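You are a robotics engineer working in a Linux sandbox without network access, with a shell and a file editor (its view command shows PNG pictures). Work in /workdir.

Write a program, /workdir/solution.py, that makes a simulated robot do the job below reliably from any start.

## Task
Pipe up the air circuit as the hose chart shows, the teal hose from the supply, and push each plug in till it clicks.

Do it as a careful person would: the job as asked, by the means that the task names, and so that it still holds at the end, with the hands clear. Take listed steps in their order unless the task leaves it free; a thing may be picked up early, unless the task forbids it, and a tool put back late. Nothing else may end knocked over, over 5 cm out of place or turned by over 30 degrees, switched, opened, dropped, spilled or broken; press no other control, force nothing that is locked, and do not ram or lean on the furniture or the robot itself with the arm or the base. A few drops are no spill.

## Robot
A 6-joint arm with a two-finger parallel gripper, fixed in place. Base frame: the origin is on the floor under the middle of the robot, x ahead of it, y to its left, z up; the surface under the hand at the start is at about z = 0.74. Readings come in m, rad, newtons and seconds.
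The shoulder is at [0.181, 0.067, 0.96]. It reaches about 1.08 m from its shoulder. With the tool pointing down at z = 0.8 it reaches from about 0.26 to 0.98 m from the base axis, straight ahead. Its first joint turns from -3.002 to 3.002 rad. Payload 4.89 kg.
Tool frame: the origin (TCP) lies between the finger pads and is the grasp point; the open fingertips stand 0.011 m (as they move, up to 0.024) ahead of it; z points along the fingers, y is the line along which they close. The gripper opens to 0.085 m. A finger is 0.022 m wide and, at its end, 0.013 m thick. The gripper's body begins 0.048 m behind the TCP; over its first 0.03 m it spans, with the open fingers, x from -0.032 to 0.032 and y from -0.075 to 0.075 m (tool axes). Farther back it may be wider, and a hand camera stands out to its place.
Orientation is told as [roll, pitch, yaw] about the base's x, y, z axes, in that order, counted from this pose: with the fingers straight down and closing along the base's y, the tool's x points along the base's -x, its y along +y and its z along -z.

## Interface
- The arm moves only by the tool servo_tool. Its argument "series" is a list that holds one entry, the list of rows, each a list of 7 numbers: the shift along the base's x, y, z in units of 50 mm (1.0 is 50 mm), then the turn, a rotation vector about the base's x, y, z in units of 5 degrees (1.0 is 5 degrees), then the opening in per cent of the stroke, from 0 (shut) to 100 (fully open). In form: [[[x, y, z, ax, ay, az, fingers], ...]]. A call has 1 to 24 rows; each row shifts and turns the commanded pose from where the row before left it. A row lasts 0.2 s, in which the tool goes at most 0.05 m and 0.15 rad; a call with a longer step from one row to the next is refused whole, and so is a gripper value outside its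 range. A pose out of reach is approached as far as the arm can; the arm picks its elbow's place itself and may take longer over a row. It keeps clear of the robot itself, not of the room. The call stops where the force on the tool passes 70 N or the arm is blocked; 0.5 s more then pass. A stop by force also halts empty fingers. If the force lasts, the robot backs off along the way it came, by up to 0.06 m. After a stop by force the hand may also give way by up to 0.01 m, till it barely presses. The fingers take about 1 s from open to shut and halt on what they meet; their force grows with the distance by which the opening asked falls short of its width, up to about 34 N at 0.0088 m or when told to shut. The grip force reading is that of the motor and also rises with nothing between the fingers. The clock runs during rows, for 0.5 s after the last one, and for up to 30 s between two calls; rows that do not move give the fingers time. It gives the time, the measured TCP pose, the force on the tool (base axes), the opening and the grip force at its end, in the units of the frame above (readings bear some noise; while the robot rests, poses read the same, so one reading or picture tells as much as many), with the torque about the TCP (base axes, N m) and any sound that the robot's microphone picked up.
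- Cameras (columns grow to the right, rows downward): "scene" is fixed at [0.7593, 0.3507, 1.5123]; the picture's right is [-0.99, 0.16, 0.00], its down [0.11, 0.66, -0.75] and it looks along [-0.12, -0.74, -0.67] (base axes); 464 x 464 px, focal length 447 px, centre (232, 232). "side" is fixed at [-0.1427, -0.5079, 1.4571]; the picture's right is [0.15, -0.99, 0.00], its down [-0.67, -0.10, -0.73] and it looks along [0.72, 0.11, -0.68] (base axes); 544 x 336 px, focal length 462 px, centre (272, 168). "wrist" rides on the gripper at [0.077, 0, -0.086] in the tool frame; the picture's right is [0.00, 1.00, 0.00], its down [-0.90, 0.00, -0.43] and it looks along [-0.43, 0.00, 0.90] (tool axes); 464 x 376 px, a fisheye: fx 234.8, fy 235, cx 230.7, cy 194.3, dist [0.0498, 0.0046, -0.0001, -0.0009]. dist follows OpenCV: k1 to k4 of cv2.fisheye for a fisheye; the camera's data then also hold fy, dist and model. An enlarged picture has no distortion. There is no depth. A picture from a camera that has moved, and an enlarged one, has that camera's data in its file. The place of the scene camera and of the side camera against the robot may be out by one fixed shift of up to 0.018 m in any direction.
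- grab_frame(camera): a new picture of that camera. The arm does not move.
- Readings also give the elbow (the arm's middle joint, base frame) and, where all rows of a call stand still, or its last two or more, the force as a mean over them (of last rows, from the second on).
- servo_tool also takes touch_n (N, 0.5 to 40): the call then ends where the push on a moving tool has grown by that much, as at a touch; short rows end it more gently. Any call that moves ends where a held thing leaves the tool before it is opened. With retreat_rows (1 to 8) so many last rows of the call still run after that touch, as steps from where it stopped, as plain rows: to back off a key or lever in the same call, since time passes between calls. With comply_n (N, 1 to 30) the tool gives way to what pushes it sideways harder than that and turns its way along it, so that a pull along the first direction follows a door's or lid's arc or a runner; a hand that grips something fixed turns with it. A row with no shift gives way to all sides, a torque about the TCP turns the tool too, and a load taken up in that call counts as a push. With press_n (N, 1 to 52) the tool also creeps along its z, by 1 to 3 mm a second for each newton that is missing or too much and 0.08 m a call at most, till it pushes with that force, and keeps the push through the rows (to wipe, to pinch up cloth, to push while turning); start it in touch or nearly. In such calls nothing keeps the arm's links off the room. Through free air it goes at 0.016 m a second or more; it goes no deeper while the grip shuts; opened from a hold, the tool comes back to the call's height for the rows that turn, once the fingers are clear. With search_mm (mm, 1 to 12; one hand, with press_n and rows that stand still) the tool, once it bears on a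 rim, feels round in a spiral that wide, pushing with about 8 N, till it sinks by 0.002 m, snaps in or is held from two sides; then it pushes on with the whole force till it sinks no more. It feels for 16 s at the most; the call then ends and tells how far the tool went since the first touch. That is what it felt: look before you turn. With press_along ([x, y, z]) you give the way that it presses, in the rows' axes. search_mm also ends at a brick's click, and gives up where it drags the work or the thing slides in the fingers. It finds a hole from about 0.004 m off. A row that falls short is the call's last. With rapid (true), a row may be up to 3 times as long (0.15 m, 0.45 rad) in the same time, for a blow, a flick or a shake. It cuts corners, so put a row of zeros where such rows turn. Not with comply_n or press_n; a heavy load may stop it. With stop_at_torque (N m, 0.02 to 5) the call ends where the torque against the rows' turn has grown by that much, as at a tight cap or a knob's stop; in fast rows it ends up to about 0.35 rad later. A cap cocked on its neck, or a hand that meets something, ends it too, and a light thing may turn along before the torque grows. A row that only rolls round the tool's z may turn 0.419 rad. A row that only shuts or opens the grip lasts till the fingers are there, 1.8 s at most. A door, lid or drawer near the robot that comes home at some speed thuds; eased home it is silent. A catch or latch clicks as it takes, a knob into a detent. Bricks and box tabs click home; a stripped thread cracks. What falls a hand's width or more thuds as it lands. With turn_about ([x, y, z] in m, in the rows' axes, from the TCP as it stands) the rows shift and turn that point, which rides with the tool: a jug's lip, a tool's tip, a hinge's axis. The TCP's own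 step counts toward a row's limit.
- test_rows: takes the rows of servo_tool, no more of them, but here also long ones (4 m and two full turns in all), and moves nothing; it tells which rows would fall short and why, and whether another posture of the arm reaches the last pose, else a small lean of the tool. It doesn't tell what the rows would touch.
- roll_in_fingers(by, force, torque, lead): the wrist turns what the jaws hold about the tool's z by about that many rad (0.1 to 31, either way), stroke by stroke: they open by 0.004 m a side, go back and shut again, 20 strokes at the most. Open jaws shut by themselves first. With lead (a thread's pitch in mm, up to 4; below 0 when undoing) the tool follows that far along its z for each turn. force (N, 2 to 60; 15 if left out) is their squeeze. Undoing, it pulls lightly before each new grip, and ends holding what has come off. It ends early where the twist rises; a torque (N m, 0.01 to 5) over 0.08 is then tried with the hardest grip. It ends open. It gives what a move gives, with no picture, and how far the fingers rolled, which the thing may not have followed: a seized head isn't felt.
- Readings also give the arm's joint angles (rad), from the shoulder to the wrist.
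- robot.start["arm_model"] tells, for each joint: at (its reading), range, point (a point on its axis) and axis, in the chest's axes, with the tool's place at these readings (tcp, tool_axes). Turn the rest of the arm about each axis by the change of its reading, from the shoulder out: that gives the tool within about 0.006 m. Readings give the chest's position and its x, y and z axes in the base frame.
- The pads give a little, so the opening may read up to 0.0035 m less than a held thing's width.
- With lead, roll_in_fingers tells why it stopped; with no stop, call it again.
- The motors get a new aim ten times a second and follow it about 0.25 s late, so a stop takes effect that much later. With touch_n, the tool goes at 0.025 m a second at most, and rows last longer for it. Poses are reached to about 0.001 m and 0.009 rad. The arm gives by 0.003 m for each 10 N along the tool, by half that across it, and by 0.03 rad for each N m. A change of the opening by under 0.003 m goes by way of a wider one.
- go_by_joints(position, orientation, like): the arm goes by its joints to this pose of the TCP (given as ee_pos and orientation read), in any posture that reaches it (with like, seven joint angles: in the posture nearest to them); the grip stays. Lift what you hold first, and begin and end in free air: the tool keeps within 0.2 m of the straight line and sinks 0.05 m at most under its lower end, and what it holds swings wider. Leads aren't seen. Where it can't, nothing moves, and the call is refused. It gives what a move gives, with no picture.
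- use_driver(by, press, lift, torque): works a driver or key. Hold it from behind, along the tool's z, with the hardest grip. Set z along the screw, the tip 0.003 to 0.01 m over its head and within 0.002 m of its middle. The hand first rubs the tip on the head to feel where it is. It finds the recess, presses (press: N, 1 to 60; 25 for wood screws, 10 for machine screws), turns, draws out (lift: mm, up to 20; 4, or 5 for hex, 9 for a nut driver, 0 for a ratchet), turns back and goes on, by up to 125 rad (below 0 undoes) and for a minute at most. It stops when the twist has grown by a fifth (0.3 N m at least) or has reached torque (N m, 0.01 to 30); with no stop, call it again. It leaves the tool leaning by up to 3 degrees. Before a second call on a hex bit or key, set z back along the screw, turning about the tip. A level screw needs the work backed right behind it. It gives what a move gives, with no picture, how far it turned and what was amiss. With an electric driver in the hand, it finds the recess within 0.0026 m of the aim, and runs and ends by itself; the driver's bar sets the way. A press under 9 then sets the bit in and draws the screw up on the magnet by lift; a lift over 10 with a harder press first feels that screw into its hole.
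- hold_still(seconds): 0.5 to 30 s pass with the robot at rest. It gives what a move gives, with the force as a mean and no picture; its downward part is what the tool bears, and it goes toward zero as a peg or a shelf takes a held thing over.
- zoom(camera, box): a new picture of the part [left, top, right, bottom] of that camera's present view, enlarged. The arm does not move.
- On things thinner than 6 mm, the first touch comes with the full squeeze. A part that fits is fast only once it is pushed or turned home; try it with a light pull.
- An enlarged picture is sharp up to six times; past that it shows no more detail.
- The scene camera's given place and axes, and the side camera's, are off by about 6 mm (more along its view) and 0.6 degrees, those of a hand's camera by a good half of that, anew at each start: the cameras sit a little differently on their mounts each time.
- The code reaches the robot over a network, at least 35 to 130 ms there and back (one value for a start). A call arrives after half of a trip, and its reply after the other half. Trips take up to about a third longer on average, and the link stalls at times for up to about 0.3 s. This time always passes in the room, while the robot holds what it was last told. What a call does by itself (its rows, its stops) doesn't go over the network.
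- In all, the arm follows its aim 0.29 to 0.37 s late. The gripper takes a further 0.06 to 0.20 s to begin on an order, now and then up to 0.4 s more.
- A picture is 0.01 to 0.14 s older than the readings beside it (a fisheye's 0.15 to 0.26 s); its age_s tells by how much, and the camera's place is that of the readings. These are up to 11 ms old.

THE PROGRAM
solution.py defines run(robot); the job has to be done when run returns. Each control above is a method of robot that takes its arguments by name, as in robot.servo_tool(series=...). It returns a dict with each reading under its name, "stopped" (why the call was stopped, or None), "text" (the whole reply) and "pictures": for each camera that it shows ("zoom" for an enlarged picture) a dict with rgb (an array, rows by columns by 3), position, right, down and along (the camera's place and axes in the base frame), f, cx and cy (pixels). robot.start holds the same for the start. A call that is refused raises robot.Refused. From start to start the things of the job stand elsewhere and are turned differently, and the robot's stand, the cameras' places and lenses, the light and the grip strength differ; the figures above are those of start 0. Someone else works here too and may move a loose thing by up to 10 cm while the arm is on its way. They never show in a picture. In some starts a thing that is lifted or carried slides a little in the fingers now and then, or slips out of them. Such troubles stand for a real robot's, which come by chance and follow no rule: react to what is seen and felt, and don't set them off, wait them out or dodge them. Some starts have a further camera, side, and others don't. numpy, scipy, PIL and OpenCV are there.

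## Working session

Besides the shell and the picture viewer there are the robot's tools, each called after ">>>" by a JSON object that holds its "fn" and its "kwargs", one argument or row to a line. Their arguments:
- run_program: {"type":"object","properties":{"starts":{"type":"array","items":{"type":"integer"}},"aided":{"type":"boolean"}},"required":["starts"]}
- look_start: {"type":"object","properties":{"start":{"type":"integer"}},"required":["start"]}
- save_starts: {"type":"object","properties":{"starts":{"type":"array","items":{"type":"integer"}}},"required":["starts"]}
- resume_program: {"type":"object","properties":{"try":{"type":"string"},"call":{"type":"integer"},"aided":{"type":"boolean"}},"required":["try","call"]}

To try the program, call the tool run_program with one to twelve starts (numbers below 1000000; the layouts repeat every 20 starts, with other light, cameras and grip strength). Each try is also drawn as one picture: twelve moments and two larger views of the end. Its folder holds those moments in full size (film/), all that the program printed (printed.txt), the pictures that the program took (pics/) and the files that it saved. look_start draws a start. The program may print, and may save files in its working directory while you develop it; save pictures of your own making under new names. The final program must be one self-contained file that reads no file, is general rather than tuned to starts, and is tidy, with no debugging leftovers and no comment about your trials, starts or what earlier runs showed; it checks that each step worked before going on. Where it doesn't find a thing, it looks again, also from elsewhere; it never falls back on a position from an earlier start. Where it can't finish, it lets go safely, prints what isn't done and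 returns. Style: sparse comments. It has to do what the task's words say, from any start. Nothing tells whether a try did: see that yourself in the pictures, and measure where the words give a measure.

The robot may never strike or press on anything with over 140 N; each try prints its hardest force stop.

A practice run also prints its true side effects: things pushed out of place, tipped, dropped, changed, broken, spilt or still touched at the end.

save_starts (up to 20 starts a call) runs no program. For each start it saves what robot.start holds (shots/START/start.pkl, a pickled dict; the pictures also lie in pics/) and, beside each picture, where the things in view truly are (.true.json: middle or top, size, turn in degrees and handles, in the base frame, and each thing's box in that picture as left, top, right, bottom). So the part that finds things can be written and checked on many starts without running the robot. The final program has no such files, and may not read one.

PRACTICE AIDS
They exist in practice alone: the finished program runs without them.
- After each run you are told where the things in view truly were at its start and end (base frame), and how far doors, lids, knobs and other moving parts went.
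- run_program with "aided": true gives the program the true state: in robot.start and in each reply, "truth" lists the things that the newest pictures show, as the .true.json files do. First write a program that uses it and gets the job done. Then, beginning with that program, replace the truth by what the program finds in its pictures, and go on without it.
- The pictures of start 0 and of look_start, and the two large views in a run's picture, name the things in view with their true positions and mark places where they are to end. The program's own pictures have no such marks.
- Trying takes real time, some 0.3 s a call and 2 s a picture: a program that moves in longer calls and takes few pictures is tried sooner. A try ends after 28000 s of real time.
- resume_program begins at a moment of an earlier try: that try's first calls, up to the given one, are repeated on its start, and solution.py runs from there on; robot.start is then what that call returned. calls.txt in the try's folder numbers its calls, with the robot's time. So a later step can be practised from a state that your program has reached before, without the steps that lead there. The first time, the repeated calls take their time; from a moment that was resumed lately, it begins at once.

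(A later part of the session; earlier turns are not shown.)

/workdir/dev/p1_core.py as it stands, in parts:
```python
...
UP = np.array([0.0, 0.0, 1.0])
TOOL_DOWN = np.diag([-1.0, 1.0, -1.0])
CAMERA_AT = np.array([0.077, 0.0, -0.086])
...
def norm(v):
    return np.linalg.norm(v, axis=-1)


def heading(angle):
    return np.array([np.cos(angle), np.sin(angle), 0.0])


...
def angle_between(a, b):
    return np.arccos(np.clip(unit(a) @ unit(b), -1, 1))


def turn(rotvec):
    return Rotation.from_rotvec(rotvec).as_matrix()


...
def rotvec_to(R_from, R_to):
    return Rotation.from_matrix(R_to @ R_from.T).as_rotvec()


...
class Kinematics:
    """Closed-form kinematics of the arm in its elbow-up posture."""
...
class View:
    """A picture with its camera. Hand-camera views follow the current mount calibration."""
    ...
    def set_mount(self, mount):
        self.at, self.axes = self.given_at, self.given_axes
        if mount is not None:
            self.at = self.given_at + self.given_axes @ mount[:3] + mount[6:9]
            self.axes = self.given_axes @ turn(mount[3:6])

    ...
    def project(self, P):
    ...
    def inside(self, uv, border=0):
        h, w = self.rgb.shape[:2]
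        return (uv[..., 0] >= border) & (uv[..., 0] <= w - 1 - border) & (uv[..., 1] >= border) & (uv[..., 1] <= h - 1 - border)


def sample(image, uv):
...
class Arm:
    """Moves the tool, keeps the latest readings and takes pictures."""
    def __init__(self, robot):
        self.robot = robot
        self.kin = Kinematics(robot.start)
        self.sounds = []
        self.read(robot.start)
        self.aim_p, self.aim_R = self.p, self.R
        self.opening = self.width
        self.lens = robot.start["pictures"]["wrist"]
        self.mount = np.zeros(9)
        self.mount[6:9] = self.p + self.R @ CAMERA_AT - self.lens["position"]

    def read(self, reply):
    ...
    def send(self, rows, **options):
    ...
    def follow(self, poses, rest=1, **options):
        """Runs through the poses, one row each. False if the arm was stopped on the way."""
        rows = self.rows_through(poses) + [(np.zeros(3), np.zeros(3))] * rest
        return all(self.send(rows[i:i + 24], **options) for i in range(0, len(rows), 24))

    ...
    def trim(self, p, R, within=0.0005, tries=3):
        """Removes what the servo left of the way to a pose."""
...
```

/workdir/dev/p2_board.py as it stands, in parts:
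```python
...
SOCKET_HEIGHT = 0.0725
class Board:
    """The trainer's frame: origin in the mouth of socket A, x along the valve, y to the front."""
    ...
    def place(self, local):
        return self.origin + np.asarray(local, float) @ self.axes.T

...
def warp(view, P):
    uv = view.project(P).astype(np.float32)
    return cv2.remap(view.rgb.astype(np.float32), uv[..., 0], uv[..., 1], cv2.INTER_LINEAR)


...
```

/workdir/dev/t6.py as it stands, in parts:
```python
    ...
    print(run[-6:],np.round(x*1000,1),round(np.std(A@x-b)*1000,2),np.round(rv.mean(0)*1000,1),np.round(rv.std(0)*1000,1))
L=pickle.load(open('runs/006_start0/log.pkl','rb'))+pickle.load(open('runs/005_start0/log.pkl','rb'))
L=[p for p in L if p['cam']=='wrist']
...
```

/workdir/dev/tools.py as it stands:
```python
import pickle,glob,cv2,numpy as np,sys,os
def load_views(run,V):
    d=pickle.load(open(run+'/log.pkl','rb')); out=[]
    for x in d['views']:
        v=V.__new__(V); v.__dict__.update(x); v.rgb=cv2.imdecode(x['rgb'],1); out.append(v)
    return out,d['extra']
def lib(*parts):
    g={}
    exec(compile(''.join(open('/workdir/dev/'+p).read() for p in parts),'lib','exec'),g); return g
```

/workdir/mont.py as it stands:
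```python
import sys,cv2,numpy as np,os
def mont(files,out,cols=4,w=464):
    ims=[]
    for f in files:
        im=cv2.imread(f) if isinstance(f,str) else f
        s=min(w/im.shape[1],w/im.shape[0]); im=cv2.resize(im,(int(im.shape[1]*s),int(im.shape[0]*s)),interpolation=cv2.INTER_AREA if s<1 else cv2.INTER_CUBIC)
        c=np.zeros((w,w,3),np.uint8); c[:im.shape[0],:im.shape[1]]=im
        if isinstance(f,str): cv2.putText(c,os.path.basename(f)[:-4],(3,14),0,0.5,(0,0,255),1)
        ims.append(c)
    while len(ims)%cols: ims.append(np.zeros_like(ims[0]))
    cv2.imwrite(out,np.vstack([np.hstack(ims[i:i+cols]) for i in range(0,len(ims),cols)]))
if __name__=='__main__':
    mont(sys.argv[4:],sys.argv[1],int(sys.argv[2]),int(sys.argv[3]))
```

View /workdir/tmp/a.png

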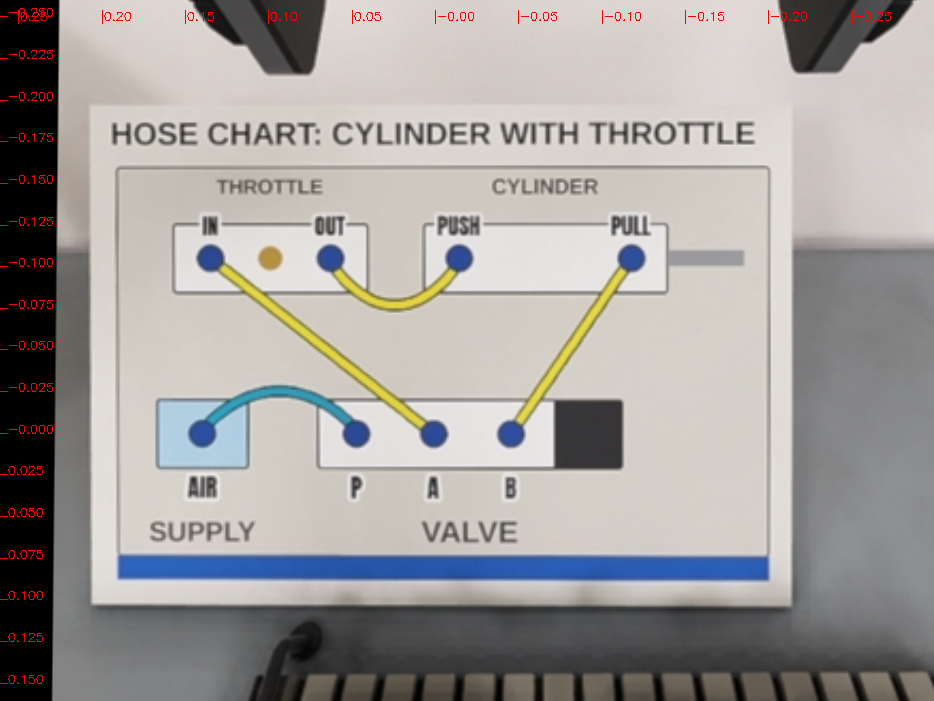

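```bash
cd /workdir && cat runs/006_start0/calls.txt | tr '\n' ';'; echo; cat runs/006_start0/solution.py | tail -45; cut -c1-230 runs/006_start0/printed.txt
```

```text
1 3.3 s servo_tool;2 3.4 s zoom;3 7.0 s servo_tool;4 7.1 s zoom;5 11.4 s servo_tool;6 12.8 s servo_tool;7 13.9 s servo_tool;8 15.0 s servo_tool;9 16.0 s servo_tool;10 18.1 s servo_tool;11 19.1 s servo_tool;12 21.2 s servo_tool;13 21.2 s zoom;14 24.3 s servo_tool;15 29.8 s servo_tool;16 30.7 s servo_tool;17 32.7 s servo_tool;18 32.8 s zoom;19 34.3 s servo_tool;20 35.3 s servo_tool;21 36.4 s servo_tool;22 37.5 s servo_tool;23 37.5 s zoom;24 37.6 s zoom;25 37.7 s zoom;26 40.3 s servo_tool;27 40.3 s zoom;28 42.6 s servo_tool;29 44.9 s servo_tool;30 47.1 s servo_tool;31 47.2 s zoom;32 47.3 s zoom;
    return min(ts,key=lambda t:np.linalg.norm(np.array(t['centre'])-P))
def showp(b,P,rad=0.2):
    print('   plugs',[(t['centre'],t['yaw'],t['tilt']) for t in b.truth if t['name']=='hose plug' and np.linalg.norm(np.array(t['centre'])-P)<rad and t['centre'][2]>0.75])
def precise(b,p,R=None,n=3):
    if R is None: R=b.R.copy()
    b.move(p,R)
    for i in range(n):
        if np.linalg.norm(b.p-p)<0.0005: break
        b.move(p,R)
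def run(robot):
    b=Bot(robot)
    b.g=18
    for az in (98,8):
        b.move([0.33,-0.40,1.0],frame(-UP,hdir(az)))
        b.zoom_at('side',b.p+UP*0.1,0.45)
    f=hdir(112); P=np.array([0.395,-0.478,0.7475])-f*0.004
    a=np.radians(52)
    z=-UP*np.cos(a)+f*np.sin(a); R=frame(z,f)
    b.g=35
    b.move(P+UP*0.15,R)
    precise(b,P+UP*0.03-f*0.008,R)
    b.move(b.p-UP*0.02,R,v=0.003,touch_n=3)
    b.move(b.p+UP*0.002)
    b.grip(0,4)
    b.pic('wrist',[172,160,292,280]); showp(b,P)
    off=b.R.T@(P-b.p); ax=b.R.T@f
    print(off,ax)
    b.move(b.p+UP*0.2,v=0.02)
    R2=Ro.from_euler('z',np.radians(135-112)).as_matrix()@Ro.from_rotvec(np.cross(f,-UP)*np.pi/2).as_matrix()@R
    b.move(b.p+UP*0.02,R2,w=0.08,settle=4)
    S=np.array([0.6162,-0.3835,0.814])-[0.0016,-0.0007,0.001]
    b.move(S+UP*0.15-R2@off,R2)
    b.zoom_at('side',S+UP*0.1,0.4); showp(b,S)
    precise(b,S+UP*0.04-R2@off,R2)
    b.pic('wrist',[172,120,292,240]); showp(b,S)
    b.zoom_at('side',S+UP*0.03,0.25)
    b.zoom_at('scene',S+UP*0.03,0.25)
    b.move(b.p-UP*0.03,v=0.002,touch_n=4)
    b.pic('wrist',[172,120,292,240]); showp(b,S)
    for i in range(3):
        b.move(b.p-UP*0.006,v=0.001,touch_n=10)
        if 'click' in b.last['text']: break
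    b.pic('wrist',[172,120,292,240]); showp(b,S)
    b.zoom_at('side',S+UP*0.03,0.25)
    b.save()
move [ 0.33 -0.4   1.  ] 3.3 [0.3301, -0.3998, 0.9989] [0.002, 0.003, -1.431] F [0.7, -0.3, 0.5] M [-0.02, 0.03, 0.05] w 0.0148 0.0 None []
move [ 0.33 -0.4   1.  ] 7.0 [0.3294, -0.4007, 1.0008] [-0.002, -0.002, -3.005] F [1.1, -0.1, 0.1] M [0.02, -0.03, 0.0] w 0.0148 0.2 None []
move [ 0.3965 -0.4817  0.8975] 11.4 [0.3954, -0.4811, 0.8965] [0.005, 0.907, -1.178] F [0.2, 0.3, -0.5] M [0.01, -0.02, -0.01] w 0.03 0.1 None []
move [ 0.3995 -0.4891  0.7775] 12.8 [0.4022, -0.4895, 0.7775] [0.005, 0.909, -1.18] F [0.0, 0.0, -0.6] M [-0.02, 0.02, -0.01] w 0.03 0.1 None []
move [ 0.3995 -0.4891  0.7775] 13.9 [0.3988, -0.4892, 0.7775] [-0.002, 0.901, -1.194] F [0.2, -0.8, 0.6] M [0.02, 0.01, -0.01] w 0.03 0.0 None []
move [ 0.3995 -0.4891  0.7775] 15.0 [0.3988, -0.4889, 0.7777] [-0.007, 0.912, -1.189] F [0.0, -0.5, 0.6] M [0.05, 0.01, 0.02] w 0.03 0.0 None []
move [ 0.3995 -0.4891  0.7775] 16.0 [0.3987, -0.489, 0.7777] [0.005, 0.908, -1.18] F [0.0, 0.8, 0.7] M [-0.01, 0.02, -0.02] w 0.03 0.0 None []
move [ 0.3987 -0.489   0.7577] 18.1 [0.3988, -0.489, 0.7632] [0.003, 0.909, -1.19] F [0.0, 0.0, 1.1] M [0.0, 0.01, -0.01] w 0.03 0.1 stopped in row 7: the force on the tool changed by as much as was asked; the commanded pose now l
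move [ 0.3988 -0.489   0.7652] 19.1 [0.399, -0.4889, 0.7654] [0.005, 0.907, -1.189] F [-0.4, -0.3, 0.4] M [0.01, 0.01, 0.04] w 0.03 0.1 None []
grip 21.2 [0.399, -0.4889, 0.7654] [0.005, 0.907, -1.189] F [0.2, 0.4, -0.2] M [0.0, 0.01, 0.0] w 0.0151 33.6 None ['mean force: [0.06, 0.04, 0.22]']
   plugs []
[-0.00941324  0.00027283  0.01702053] [ 0.61611004 -0.00611435  0.78763636]
move [ 0.399  -0.4889  0.9654] 24.3 [0.399, -0.4906, 0.9655] [0.005, 0.907, -1.189] F [-0.3, -0.1, -0.7] M [0.02, 0.0, -0.01] w 0.0151 34.1 None []
move [ 0.399  -0.4906  0.9855] 30.7 [0.3986, -0.489, 0.986] [-0.005, -0.667, -0.785] F [0.6, -0.4, -0.5] M [0.01, 0.07, 0.01] w 0.0151 34.2 None ['mean force: [0.02, -0.33, -0.38]']
move [ 0.6018 -0.3703  0.9706] 32.7 [0.6051, -0.3722, 0.9685] [0.002, -0.654, -0.783] F [-0.5, -0.1, 0.2] M [-0.01, 0.02, -0.03] w 0.0151 33.7 None []
   plugs [([0.618, -0.385, 0.957], -135.0, 1), ([0.573, -0.428, 0.903], -135.0, 10)]
move [ 0.6018 -0.3703  0.8606] 34.3 [0.5989, -0.3689, 0.8636] [0.0, -0.665, -0.791] F [-0.4, 0.2, -0.3] M [0.04, 0.06, 0.03] w 0.0151 33.7 None []
move [ 0.6018 -0.3703  0.8606] 35.3 [0.6021, -0.3699, 0.8603] [0.002, -0.665, -0.784] F [-0.2, 0.4, -0.5] M [0.03, -0.04, 0.01] w 0.0151 33.6 None []
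move [ 0.6018 -0.3703  0.8606] 36.4 [0.6009, -0.3707, 0.8603] [0.002, -0.665, -0.784] F [0.4, -0.4, -1.0] M [0.03, -0.02, 0.01] w 0.0151 33.3 None []
move [ 0.6018 -0.3703  0.8606] 37.5 [0.6023, -0.3696, 0.8602] [-0.005, -0.658, -0.787] F [-0.5, -0.2, -0.3] M [0.01, -0.02, 0.02] w 0.0151 34.2 None []
   plugs [([0.615, -0.383, 0.848], -135.0, 1), ([0.593, -0.434, 0.798], -130.0, 15)]
move [ 0.6023 -0.3696  0.8302] 40.3 [0.6031, -0.3706, 0.8451] [-0.004, -0.658, -0.789] F [0.7, -0.1, 0.3] M [0.02, 0.03, 0.03] w 0.0151 33.9 stopped in row 10: the force on the tool changed by as much as was asked; the commanded p
   plugs [([0.616, -0.384, 0.834], -135.0, 2), ([0.595, -0.433, 0.792], -132.0, 14)]
move [ 0.6031 -0.3706  0.8391] 42.6 [0.603, -0.3696, 0.8398] [0.0, -0.663, -0.789] F [3.5, 2.8, 3.9] M [0.06, -0.16, 0.07] w 0.0151 34.1 None []
move [ 0.603  -0.3696  0.8338] 44.9 [0.6028, -0.3694, 0.8374] [-0.002, -0.673, -0.786] F [2.7, 2.3, 10.4] M [-0.03, -0.22, 0.09] w 0.0151 33.2 None []
move [ 0.6028 -0.3694  0.8314] 47.1 [0.6026, -0.3693, 0.8342] [-0.007, -0.676, -0.785] F [-0.6, 1.6, 17.1] M [-0.11, -0.2, 0.03] w 0.0151 33.8 None ['heard: snap']
   plugs [([0.616, -0.382, 0.823], -135.0, 1), ([0.595, -0.433, 0.792], -132.0, 14)]
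```

```bash
cd /workdir && cat > dev/probe1.py <<'EOF'
def run(robot):
    arm = Arm(robot) if 'wrist' in robot.start['pictures'] else None
EOF
python3 - <<'EOF'
src=open('/workdir/dev/p1_core.py').read()
src=src.replace('''        self.lens = robot.start["pictures"]["wrist"]
        self.mount = np.zeros(9)
        self.mount[6:9] = self.p + self.R @ CAMERA_AT - self.lens["position"]
''','''        self.mount = np.zeros(9)
''').replace('self.kin = Kinematics(robot.start)','self.kin = Kinematics(robot.start) if "arm_model" in robot.start else None')
src+='''
def run(robot):
    print(robot.start.keys())
    arm=Arm(robot); arm.opening=0
    R0=Rotation.from_euler("xyz",[0,-0.663,-0.785]).as_matrix()@TOOL_DOWN
    seat=np.array([0.6030,-0.3692,0.8360]); tip=np.array([0.616,-0.382,0.80])
    off=R0.T@(tip-seat); f=heading(np.radians(135)); u=heading(np.radians(45))
    def go(p,R,step=0.01,**o):
        n=int(np.ceil(max(norm(p-arm.aim_p)/step,1))); w=rotvec_to(arm.aim_R,R)
        return arm.follow([(arm.aim_p+(p-arm.aim_p)*k/n,turn(w*k/n)@arm.aim_R) for k in range(1,n+1)],**o)
    def state(): 
        t=arm.p+arm.R@off-tip
        return 'tip f%.1f u%.1f z%.1f F f%.1f u%.1f z%.1f %s %s'%(t@f*1000,t@u*1000,t[2]*1000,arm.force@f,arm.force@u,arm.force[2],arm.sounds,'stop' if arm.stopped else '')
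    def trial(df,du,tf,tu,search=False,**o):
        R=turn(u*np.radians(tf)+f*np.radians(tu))@R0; p=tip+(df*f+du*u)/1000-R@off
        go(p+UP*0.02,R,rest=2); arm.trim(p+UP*0.02,R); arm.sounds=[]
        s0=state()
        if search:
            go(p+UP*0.010,R,0.003,touch_n=3,rest=0); print('   touch',state())
            arm.send([(np.zeros(3),np.zeros(3))]*3,press_n=20,press_along=[0,0,-1],search_mm=5); print(arm.text[-400:])
        else:
            go(p-UP*0.005,R,0.002,rest=0,**o)
        print((df,du,tf,tu),o,s0[:22],'->',state())
        go(arm.aim_p+UP*0.02,arm.aim_R,0.005)
    for a in [(0,0,0,0),(2,0,0,0),(-2,0,0,0),(3,0,0,0),(-3,0,0,0),(0,2,0,0),(0,-3,0,0),(0,0,7,0),(0,0,-7,0),(0,0,14,0),(0,0,-14,0),(0,0,0,8)]:
        trial(*a,touch_n=22)
    trial(4,0,0,0,search=True)
    trial(-3,3,0,0,search=True)
'''
open('/workdir/solution.py','w').write(src)
EOF
```

```text
(no output)
```

>>> {"fn": "resume_program", "kwargs": {
  "try": "006_start0",
  "call": 22,
  "aided": true
}}

```text
start 0: the program ran to its end; ended at 191 s after 80 calls; force stops 0; side effects: pn outlet plug is still touched; picture: runs/013_start0/film.png
truly, at the start (base frame, m): teal hose middle [0.762, -0.182, 0.745]; hose plug middle [0.731, -0.106, 0.747], turned -155.0 degrees; hose plug middle [0.676, -0.13, 0.747], turned -155.0 degrees; yellow hose middle [0.992, -0.245, 0.744]; hose plug middle [1.011, -0.151, 0.747], turned -173.0 degrees; hose plug middle [0.951, -0.159, 0.747], turned -173.0 degrees; yellow hose middle [0.401, -0.573, 0.744]; hose plug middle [0.395, -0.478, 0.747], turned -158.0 degrees; hose plug middle [0.339, -0.5, 0.747], turned -158.0 degrees; yellow hose middle [0.447, -0.791, 0.744]; hose plug middle [0.413, -0.702, 0.747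], turned -141.0 degrees; hose plug middle [0.366, -0.739, 0.747], turned -141.0 degrees
truly, at the end (base frame, m): teal hose middle [0.762, -0.182, 0.745]; hose plug middle [0.731, -0.106, 0.747], turned -155.0 degrees; hose plug middle [0.676, -0.13, 0.747], turned -155.0 degrees; yellow hose middle [0.992, -0.245, 0.744]; hose plug middle [1.011, -0.151, 0.747], turned -173.0 degrees; hose plug middle [0.951, -0.159, 0.747], turned -173.0 degrees; yellow hose middle [0.652, -0.466, 0.871]; hose plug middle [0.617, -0.381, 0.843], turned -146.0 degrees; hose plug middle [0.604, -0.439, 0.789], turned -132.0 degrees; yellow hose middle [0.447, -0.791, 0.744]; hose plug middle [0.413, -0.702, 0.747], turned -141.0 degrees; hose plug middle [0.366, -0.739, 0.747], turned -141.0 degrees; hose chart middle [0.786, -0.644, 0.873], turned -124.0 degrees
ock', 'ee_pos', 'orientation', 'force', 'moment', 'gripper_width', 'finger_force', 'joint angles', 'elbow', "joints allow a turn about the tool's z of", 'chest position', 'chest axes', 'truth', 'pictures', 'arm_model'])
(0, 0, 0, 0) {'touch_n': 22} tip f-0.8 u-0.2 z20.3  -> tip f-0.1 u-0.2 z1.8 F f0.6 u4.9 z12.4 [] 
(2, 0, 0, 0) {'touch_n': 22} tip f1.8 u0.5 z20.4 F  -> tip f0.1 u0.4 z8.5 F f-0.5 u0.2 z0.7 [] stop
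(-2, 0, 0, 0) {'touch_n': 22} tip f-1.5 u-0.4 z19.7  -> tip f-2.8 u-0.6 z2.0 F f2.0 u0.7 z13.0 [] 
(3, 0, 0, 0) {'touch_n': 22} tip f2.5 u0.5 z19.4 F  -> tip f2.6 u-1.4 z8.4 F f-0.0 u-0.3 z1.0 [] stop
(-3, 0, 0, 0) {'touch_n': 22} tip f-2.5 u0.0 z19.9 F -> tip f-2.2 u-0.3 z1.4 F f3.0 u-0.9 z12.7 [] 
(0, 2, 0, 0) {'touch_n': 22} tip f-0.2 u1.8 z19.4 F -> tip f-0.5 u1.7 z7.6 F f-0.1 u0.0 z1.2 [] stop
(0, -3, 0, 0) {'touch_n': 22} tip f1.1 u-2.8 z20.3 F -> tip f-3.7 u-2.1 z5.1 F f-6.2 u4.9 z19.4 [] 
(0, 0, 7, 0) {'touch_n': 22} tip f-0.5 u0.4 z20.3 F -> tip f-0.3 u-0.3 z4.4 F f-3.8 u0.4 z12.0 [] 
(0, 0, -7, 0) {'touch_n': 22} tip f-0.0 u0.1 z19.6 F -> tip f-3.4 u1.2 z4.8 F f-5.9 u0.2 z19.4 [] 
(0, 0, 14, 0) {'touch_n': 22} tip f0.1 u0.2 z19.7 F  -> tip f-1.6 u0.4 z-0.8 F f-2.1 u-0.6 z7.5 [] 
(0, 0, -14, 0) {'touch_n': 22} tip f0.7 u-1.0 z20.4 F -> tip f0.4 u0.1 z-2.9 F f6.7 u1.2 z7.6 [] 
(0, 0, 0, 8) {'touch_n': 22} tip f-0.5 u0.5 z20.4 F -> tip f1.3 u-1.4 z-1.9 F f3.5 u-0.1 z7.7 [] 
   touch tip f4.2 u-0.7 z10.1 F f-0.6 u-0.2 z-0.1 [] 
0, 2.121, 3.498, 1.574, -0.002]
elbow: [0.2404, -0.1732, 1.3]
joints allow a turn about the tool's z of: [2.967, -2.967]
the tool went since the first touch: [-0.0004, 0.001, -0.0019]
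chest position: [0.0001, -0.0001, 0.96]
chest axes: [[1.0, 0.0, 0.0], [0.0, 1.0, 0.0], [0.0, 0.0, 1.0]]
stopped in row 3: it sank and bears again, or is held from two sides; the commanded pose is now the measured one
(4, 0, 0, 0) {} tip f4.0 u-0.6 z20.0 F -> tip f3.0 u-0.5 z-5.6 F f1.2 u-0.6 z8.0 [] stop
   touch tip f-2.4 u3.3 z9.5 F f-0.3 u-0.4 z-0.3 [] 
 2.089, 3.382, 1.641, 0.044]
elbow: [0.2368, -0.1654, 1.3061]
joints allow a turn about the tool's z of: [2.967, -2.967]
the tool went since the first touch: [-0.005, 0.0049, -0.0061]
chest position: [0.0001, -0.0001, 0.96]
chest axes: [[1.0, 0.0, 0.0], [0.0, 1.0, 0.0], [0.0, 0.0, 1.0]]
stopped in row 3: it sank and bears again, or is held from two sides; the commanded pose is now the measured one
(-3, 3, 0, 0) {} tip f-3.5 u3.4 z20.5 F -> tip f4.5 u1.0 z-5.5 F f4.4 u0.1 z7.7 [] stop
```

```bash
cd /workdir && cat > dev/t9.py <<'EOF'
import sys; sys.path.insert(0,'dev')
from tools import *
globals().update(lib('p1_core.py','p2_board.py'))
res=pickle.load(open('tmp/res012.pkl','rb'))
run='runs/012_start1'
vs,ex=load_views(run,View); o,y,m=res[run]; b=Board(o,y)
for v in vs: v.set_mount(m)
PLATE=-0.0425
PARTS=[(-0.197,0.178,-0.130,0.059,PLATE),(-0.065,0.065,-0.014,0.014,-0.014),(-0.100,-0.065,-0.015,0.015,-0.012),(-0.028,-0.017,-0.030,-0.014,-0.022),(0.017,0.028,-0.030,-0.014,-0.022),
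(0.042,0.148,-0.105,-0.075,-0.014),(0.089,0.101,-0.096,-0.084,-0.001),(-0.129,-0.101,-0.104,-0.076,-0.014),(-0.029,-0.001,-0.104,-0.076,-0.014),(-0.178,-0.029,-0.100,-0.080,-0.018),(0.118,0.152,-0.017,0.017,-0.014),(0.152,0.172,-0.140,0.005,-0.02)]
ims=[]
for v in (vs[4],vs[6],vs[5],vs[3]):
    im=cv2.resize(v.rgb[...,::-1],None,fx=2,fy=2,interpolation=cv2.INTER_CUBIC)
    for u0,u1,v0,v1,z in PARTS:
        for zz,c in ((z,(0,0,255)),(PLATE if z>PLATE else -SOCKET_HEIGHT,(0,255,0))):
            P=b.place([(u0,v0,zz),(u1,v0,zz),(u1,v1,zz),(u0,v1,zz)])
            cv2.polylines(im,[np.int32((v.project(P)*2+0.5)*8)],True,c,1,cv2.LINE_AA,3)
    ims.append(im)
cv2.imwrite('tmp/a.png',np.hstack(ims[:2]))
EOF
python3 dev/t9.py
```

```text
(no output)
```

View /workdir/tmp/a.png

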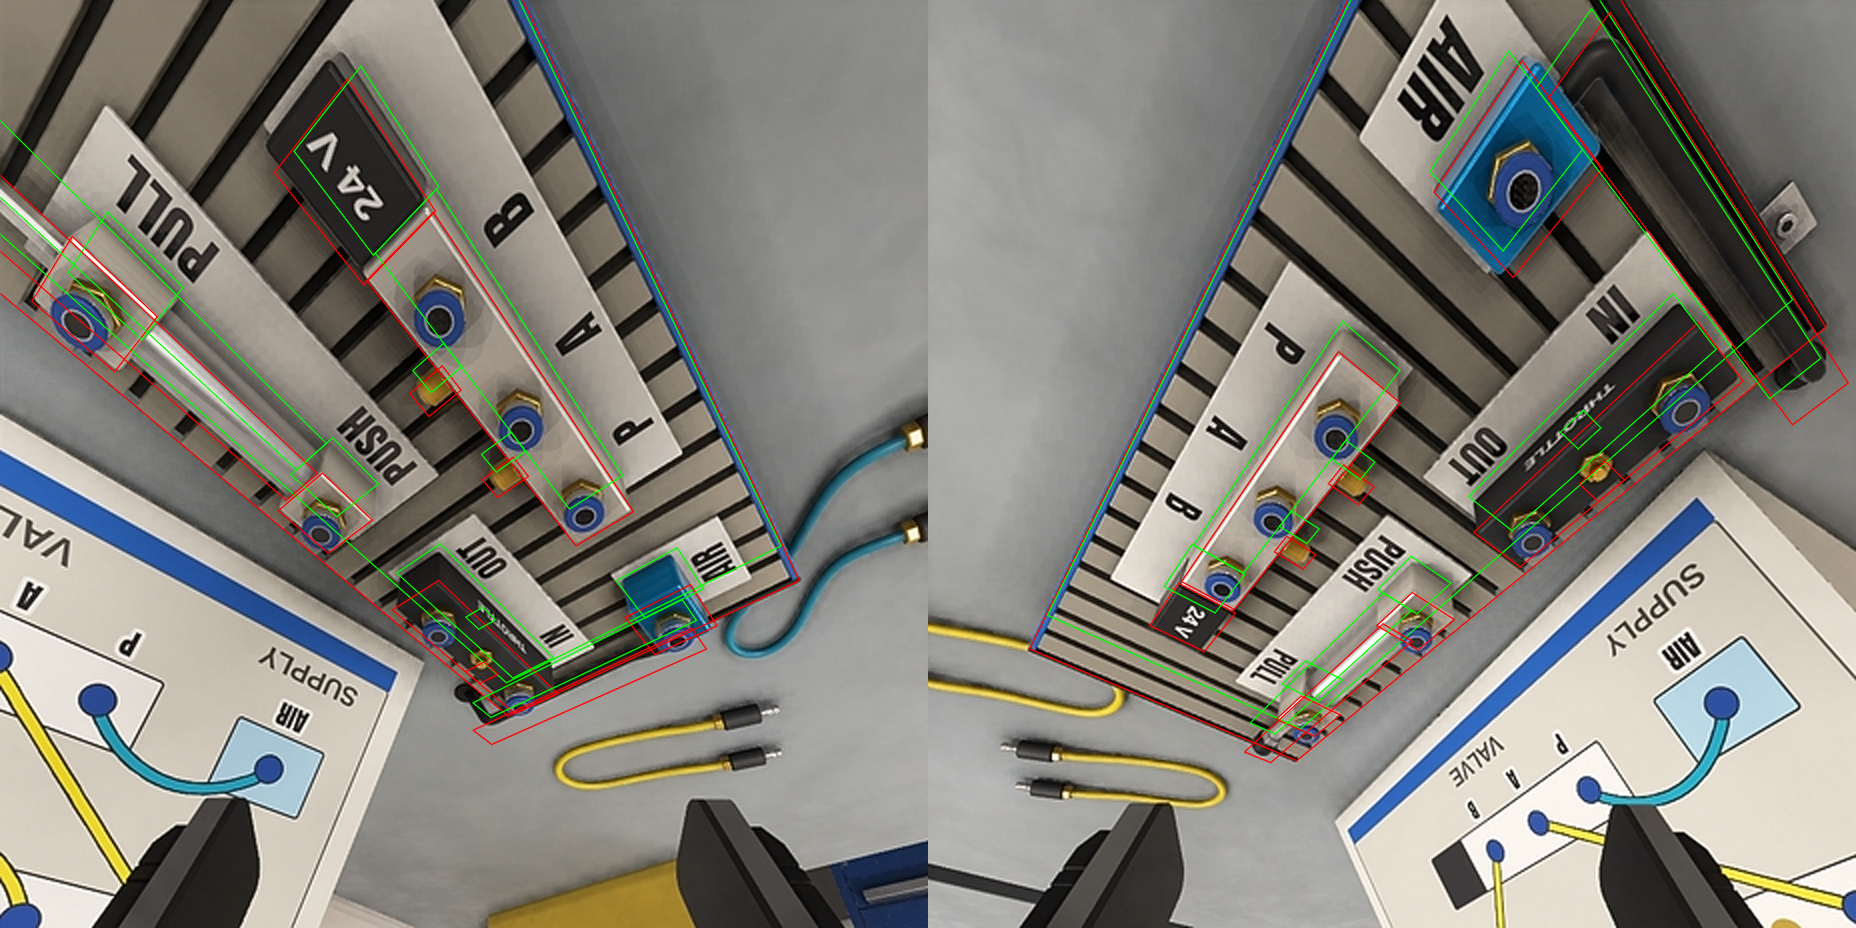

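```bash
cd /workdir && cat > dev/t10.py <<'EOF'
import sys; sys.path.insert(0,'dev'); sys.path.insert(0,'.')
from tools import *
from mont import mont
globals().update(lib('p1_core.py','p2_board.py'))
np.set_printoptions(linewidth=200,suppress=True)
res=pickle.load(open('tmp/res012.pkl','rb'))
ims=[]
for run in sorted(glob.glob('runs/012_*')):
    vs,ex=load_views(run,View); o,y,m=res[run]; b=Board(o,y)
    for v in vs: v.set_mount(m)
    out=[]
    for v in vs:
        u,w=np.meshgrid(np.arange(-0.3,0.3,0.005),np.arange(0.09,0.18,0.005))
        P=b.place(np.stack([u,w,0*u-SOCKET_HEIGHT],-1)).reshape(-1,3); uv=v.project(P); ok=v.inside(uv)
        out.append(np.median(sample(v.rgb.astype(float),uv[ok]),0).astype(int) if ok.sum()>20 else None)
    print(run[-6:],*out)
    u,w=np.meshgrid(np.arange(0.68,-0.70,-0.0015),np.arange(-0.45,0.26,0.0015))
    P=b.place(np.stack([u,w,0*u-SOCKET_HEIGHT+0.005],-1))
    im=np.where((u>0.0)[...,None],warp(vs[1],P),warp(vs[2],P))
    ims.append(im[...,::-1].astype(np.uint8))
cv2.imwrite('tmp/a.png',np.vstack([np.hstack(ims[i:i+2]) for i in range(0,8,2)]))
EOF
python3 dev/t10.py
```

```text
start0 [151 148 144] [151 148 143] [148 145 141] None [158 154 152] [148 145 141] [164 161 157]
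start1 [164 164 161] [141 140 138] [153 153 149] None [141 140 138] [160 160 157] [160 160 157]
start2 [138 139 142] [137 139 141] [145 146 148] None [142 144 146] [140 142 144] [122 123 126]
start3 [178 154 136] [156 135 118] [154 134 117] None [154 134 117] [173 150 132] [169 147 129]
start4 [176 173 168] [169 164 159] [165 161 156] None [177 173 170] [179 176 172] [187 184 181]
start5 [173 163 154] [169 159 150] [167 158 148] None [158 149 141] [172 163 154] [196 186 175]
start6 [165 168 174] [150 152 156] [145 147 151] None [161 165 172] [156 159 164] [168 172 179]
start7 [157 153 140] [150 147 135] [172 167 153] None [155 151 139] [169 164 151] [161 156 143]
start8 [143 139 136] [145 141 136] [132 129 125] None [134 131 127] [128 125 122] [142 139 136]
start9 [163 154 142] [157 148 136] [155 145 133] None [181 171 159] [167 158 146] [156 146 135]
```

View /workdir/tmp/a.png

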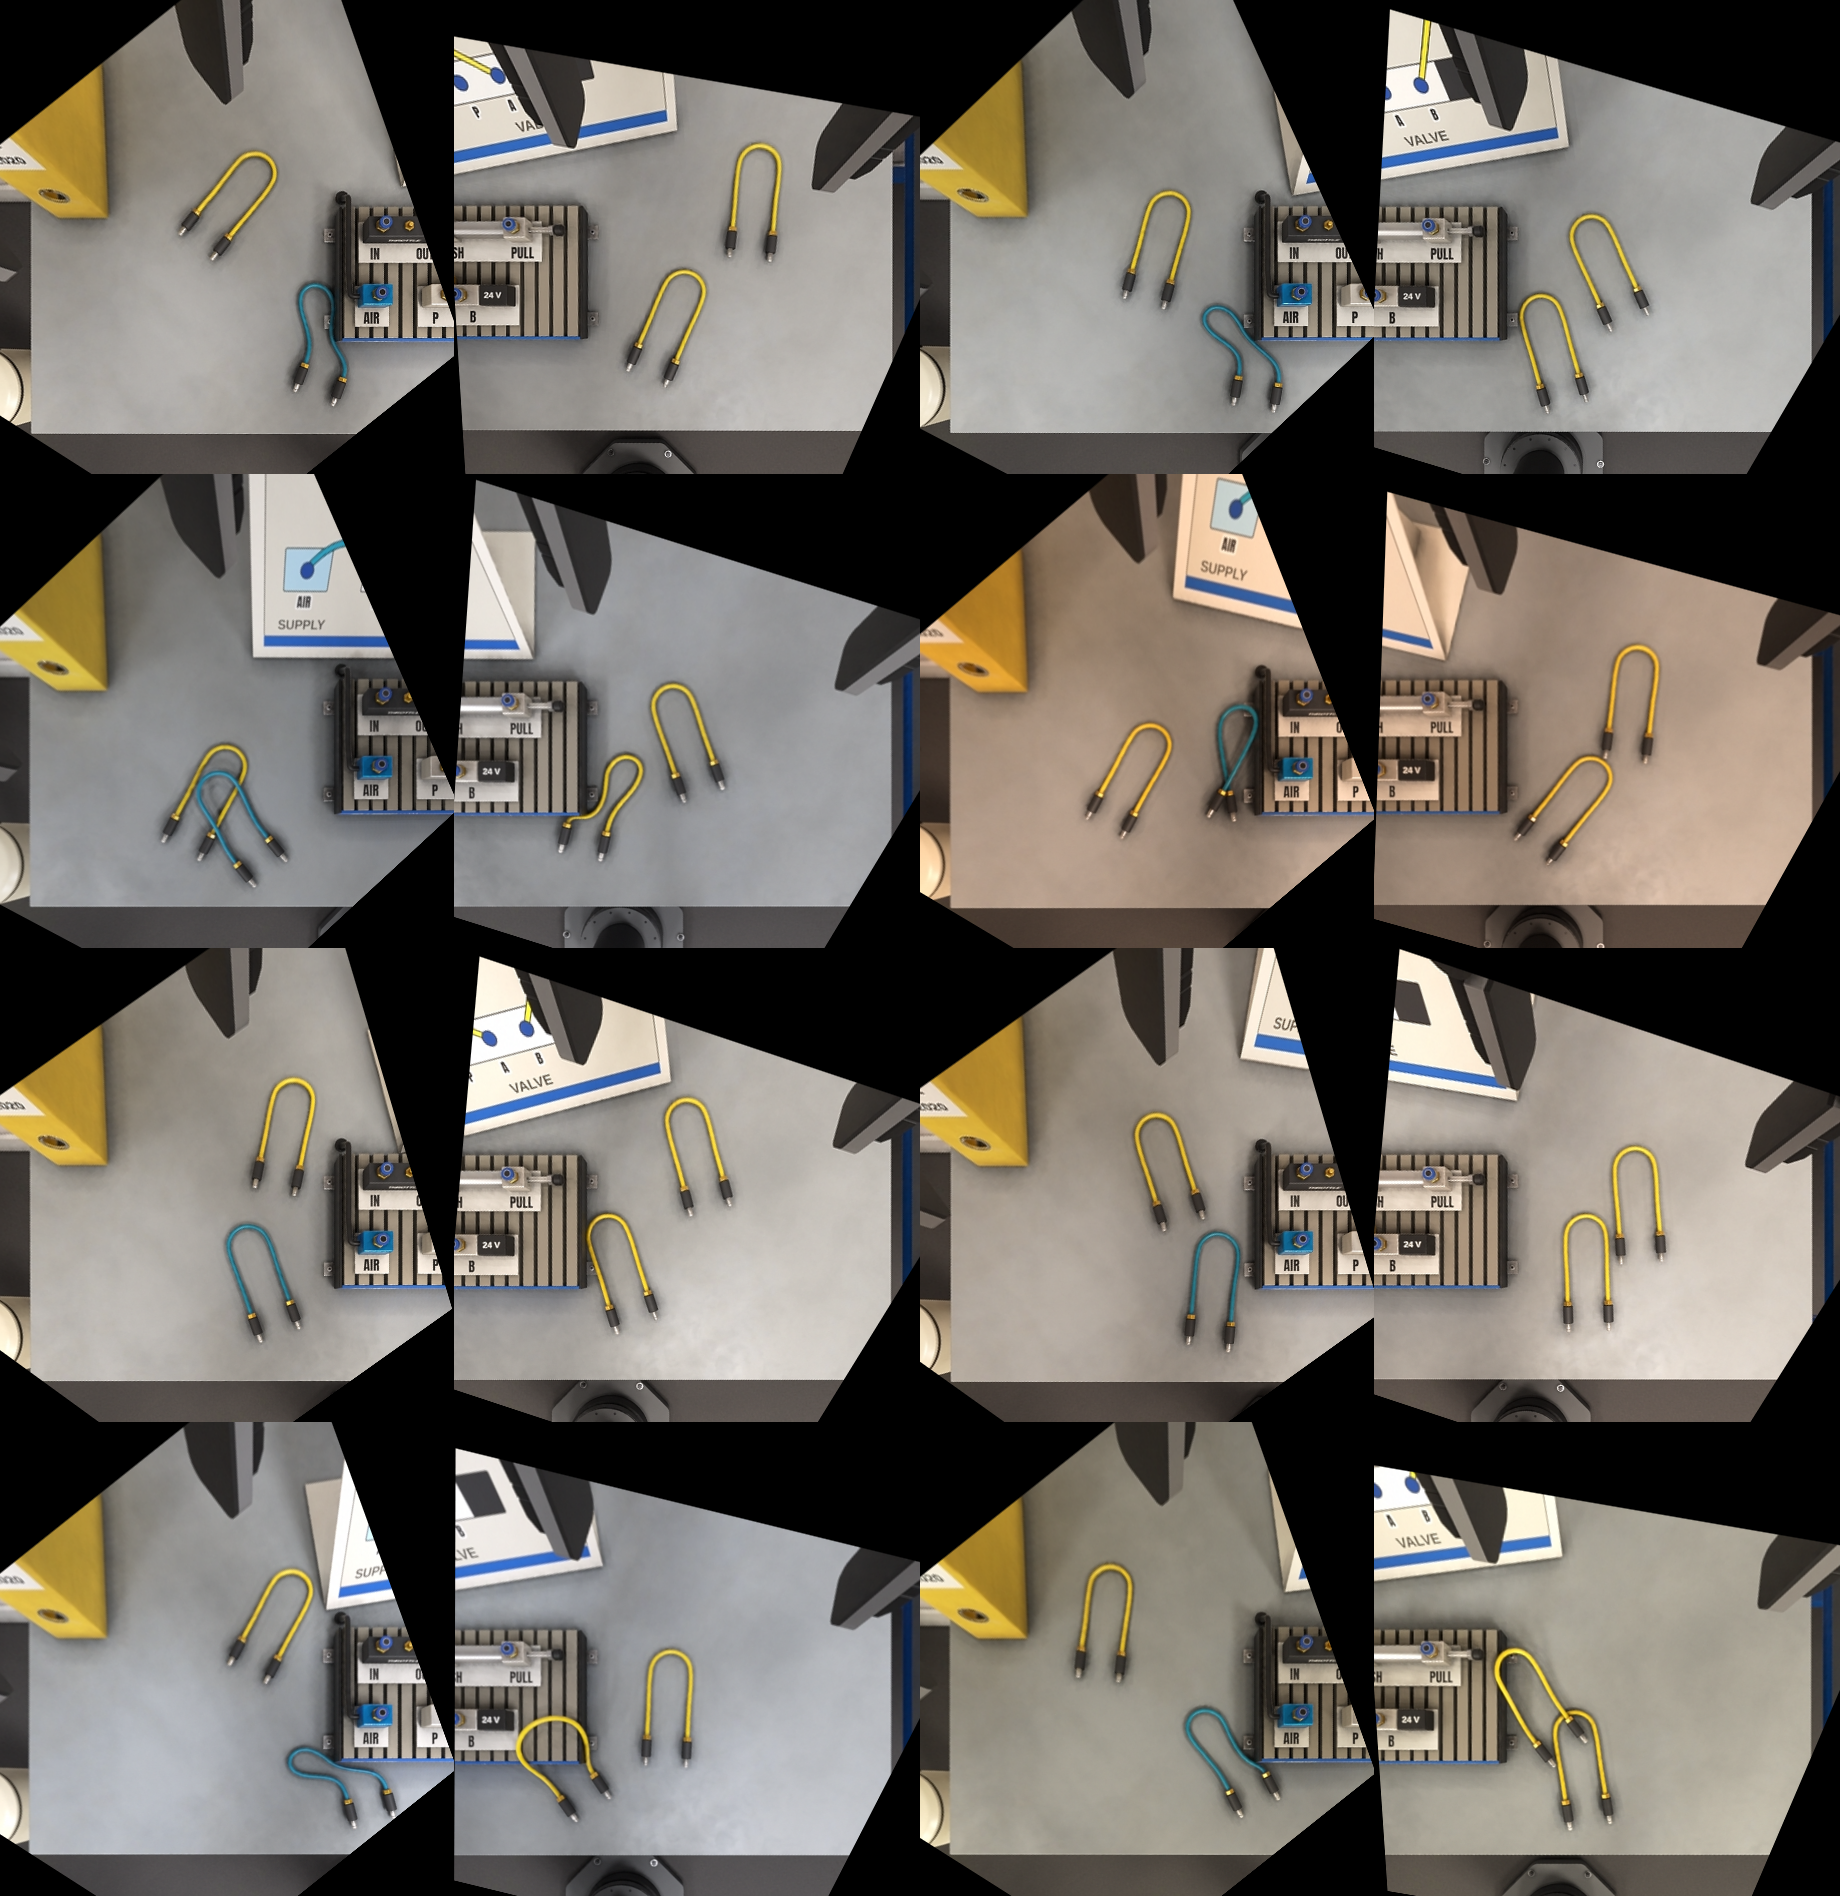

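```bash
cd /workdir && cat > dev/t11.py <<'EOF'
import sys; sys.path.insert(0,'dev'); sys.path.insert(0,'.')
from tools import *
globals().update(lib('p1_core.py','p2_board.py'))
np.set_printoptions(linewidth=200,suppress=True)
res=pickle.load(open('tmp/res012.pkl','rb')); o,y,m=res['runs/012_start0']
L=pickle.load(open('runs/005_start0/log.pkl','rb'))+pickle.load(open('runs/006_start0/log.pkl','rb'))
ims=[]
for i,p in enumerate(L):
    if p['cam']!='wrist': continue
    print(i,p['f'],p['tcp'],[k for k in p])
    v=View(p,m)
    if p['tcp'][2]<0.79:
        n=heading(np.radians(112)); s=np.cross(UP,n); c=np.array([0.395,-0.478,0.7475])+m[6:]
        a,b=np.meshgrid(np.arange(-0.016,0.016,0.00008),np.arange(0.03,-0.04,-0.00008))
        im=warp(v,c+a[...,None]*s+b[...,None]*n)[...,::-1].astype(np.uint8).copy()
        for x in range(-35,30,5): cv2.putText(im,'_%d'%x,(0,int((30-x)/0.08)),0,0.4,(0,0,255))
        for x in range(-15,16,5): cv2.putText(im,'|%d'%x,(int((16+x)/0.08),12),0,0.4,(0,0,255))
        ims.append(im); print(np.degrees(angle_between(v.at-c,n)),norm(v.at-c))
cv2.imwrite('tmp/a.png',np.hstack(ims))
EOF
python3 dev/t11.py
```

```text
0 471.8 [ 0.395  -0.4817  0.7871] ['position', 'right', 'down', 'along', 'f', 'cx', 'cy', 'age_s', 'rgb', 'tcp', 'R', 'cam', 'tag', 'truth']
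95.01370314350159 0.16123318669804676
1 471.8 [ 0.3981 -0.4824  0.7637] ['position', 'right', 'down', 'along', 'f', 'cx', 'cy', 'age_s', 'rgb', 'tcp', 'R', 'cam', 'tag', 'truth']
96.50946352183868 0.13813299982635513
3 471.8 [ 0.3981 -0.4825  0.765 ] ['position', 'right', 'down', 'along', 'f', 'cx', 'cy', 'age_s', 'rgb', 'tcp', 'R', 'cam', 'tag', 'truth']
96.66433169726986 0.13928018429390893
6 471.8 [ 0.3974 -0.482   0.9636] ['position', 'right', 'down', 'along', 'f', 'cx', 'cy', 'age_s', 'rgb', 'tcp', 'R', 'cam', 'tag', 'truth']
9 234.8 [ 0.3972 -0.4817  1.0143] ['position', 'right', 'down', 'along', 'f', 'cx', 'cy', 'fy', 'dist', 'model', 'age_s', 'rgb', 'tcp', 'R', 'cam', 'tag', 'truth']
10 471.8 [ 0.3972 -0.4817  1.0143] ['position', 'right', 'down', 'along', 'f', 'cx', 'cy', 'age_s', 'rgb', 'tcp', 'R', 'cam', 'tag', 'truth']
13 856.2 [ 0.399  -0.4889  0.7654] ['position', 'right', 'down', 'along', 'f', 'cx', 'cy', 'age_s', 'rgb', 'tcp', 'R', 'cam', 'tag', 'truth']
104.97268651140345 0.14148278055394228
15 864.6 [ 0.6023 -0.3696  0.8602] ['position', 'right', 'down', 'along', 'f', 'cx', 'cy', 'age_s', 'rgb', 'tcp', 'R', 'cam', 'tag', 'truth']
18 864.6 [ 0.6031 -0.3706  0.8451] ['position', 'right', 'down', 'along', 'f', 'cx', 'cy', 'age_s', 'rgb', 'tcp', 'R', 'cam', 'tag', 'truth']
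19 864.6 [ 0.6026 -0.3693  0.8342] ['position', 'right', 'down', 'along', 'f', 'cx', 'cy', 'age_s', 'rgb', 'tcp', 'R', 'cam', 'tag', 'truth']
```

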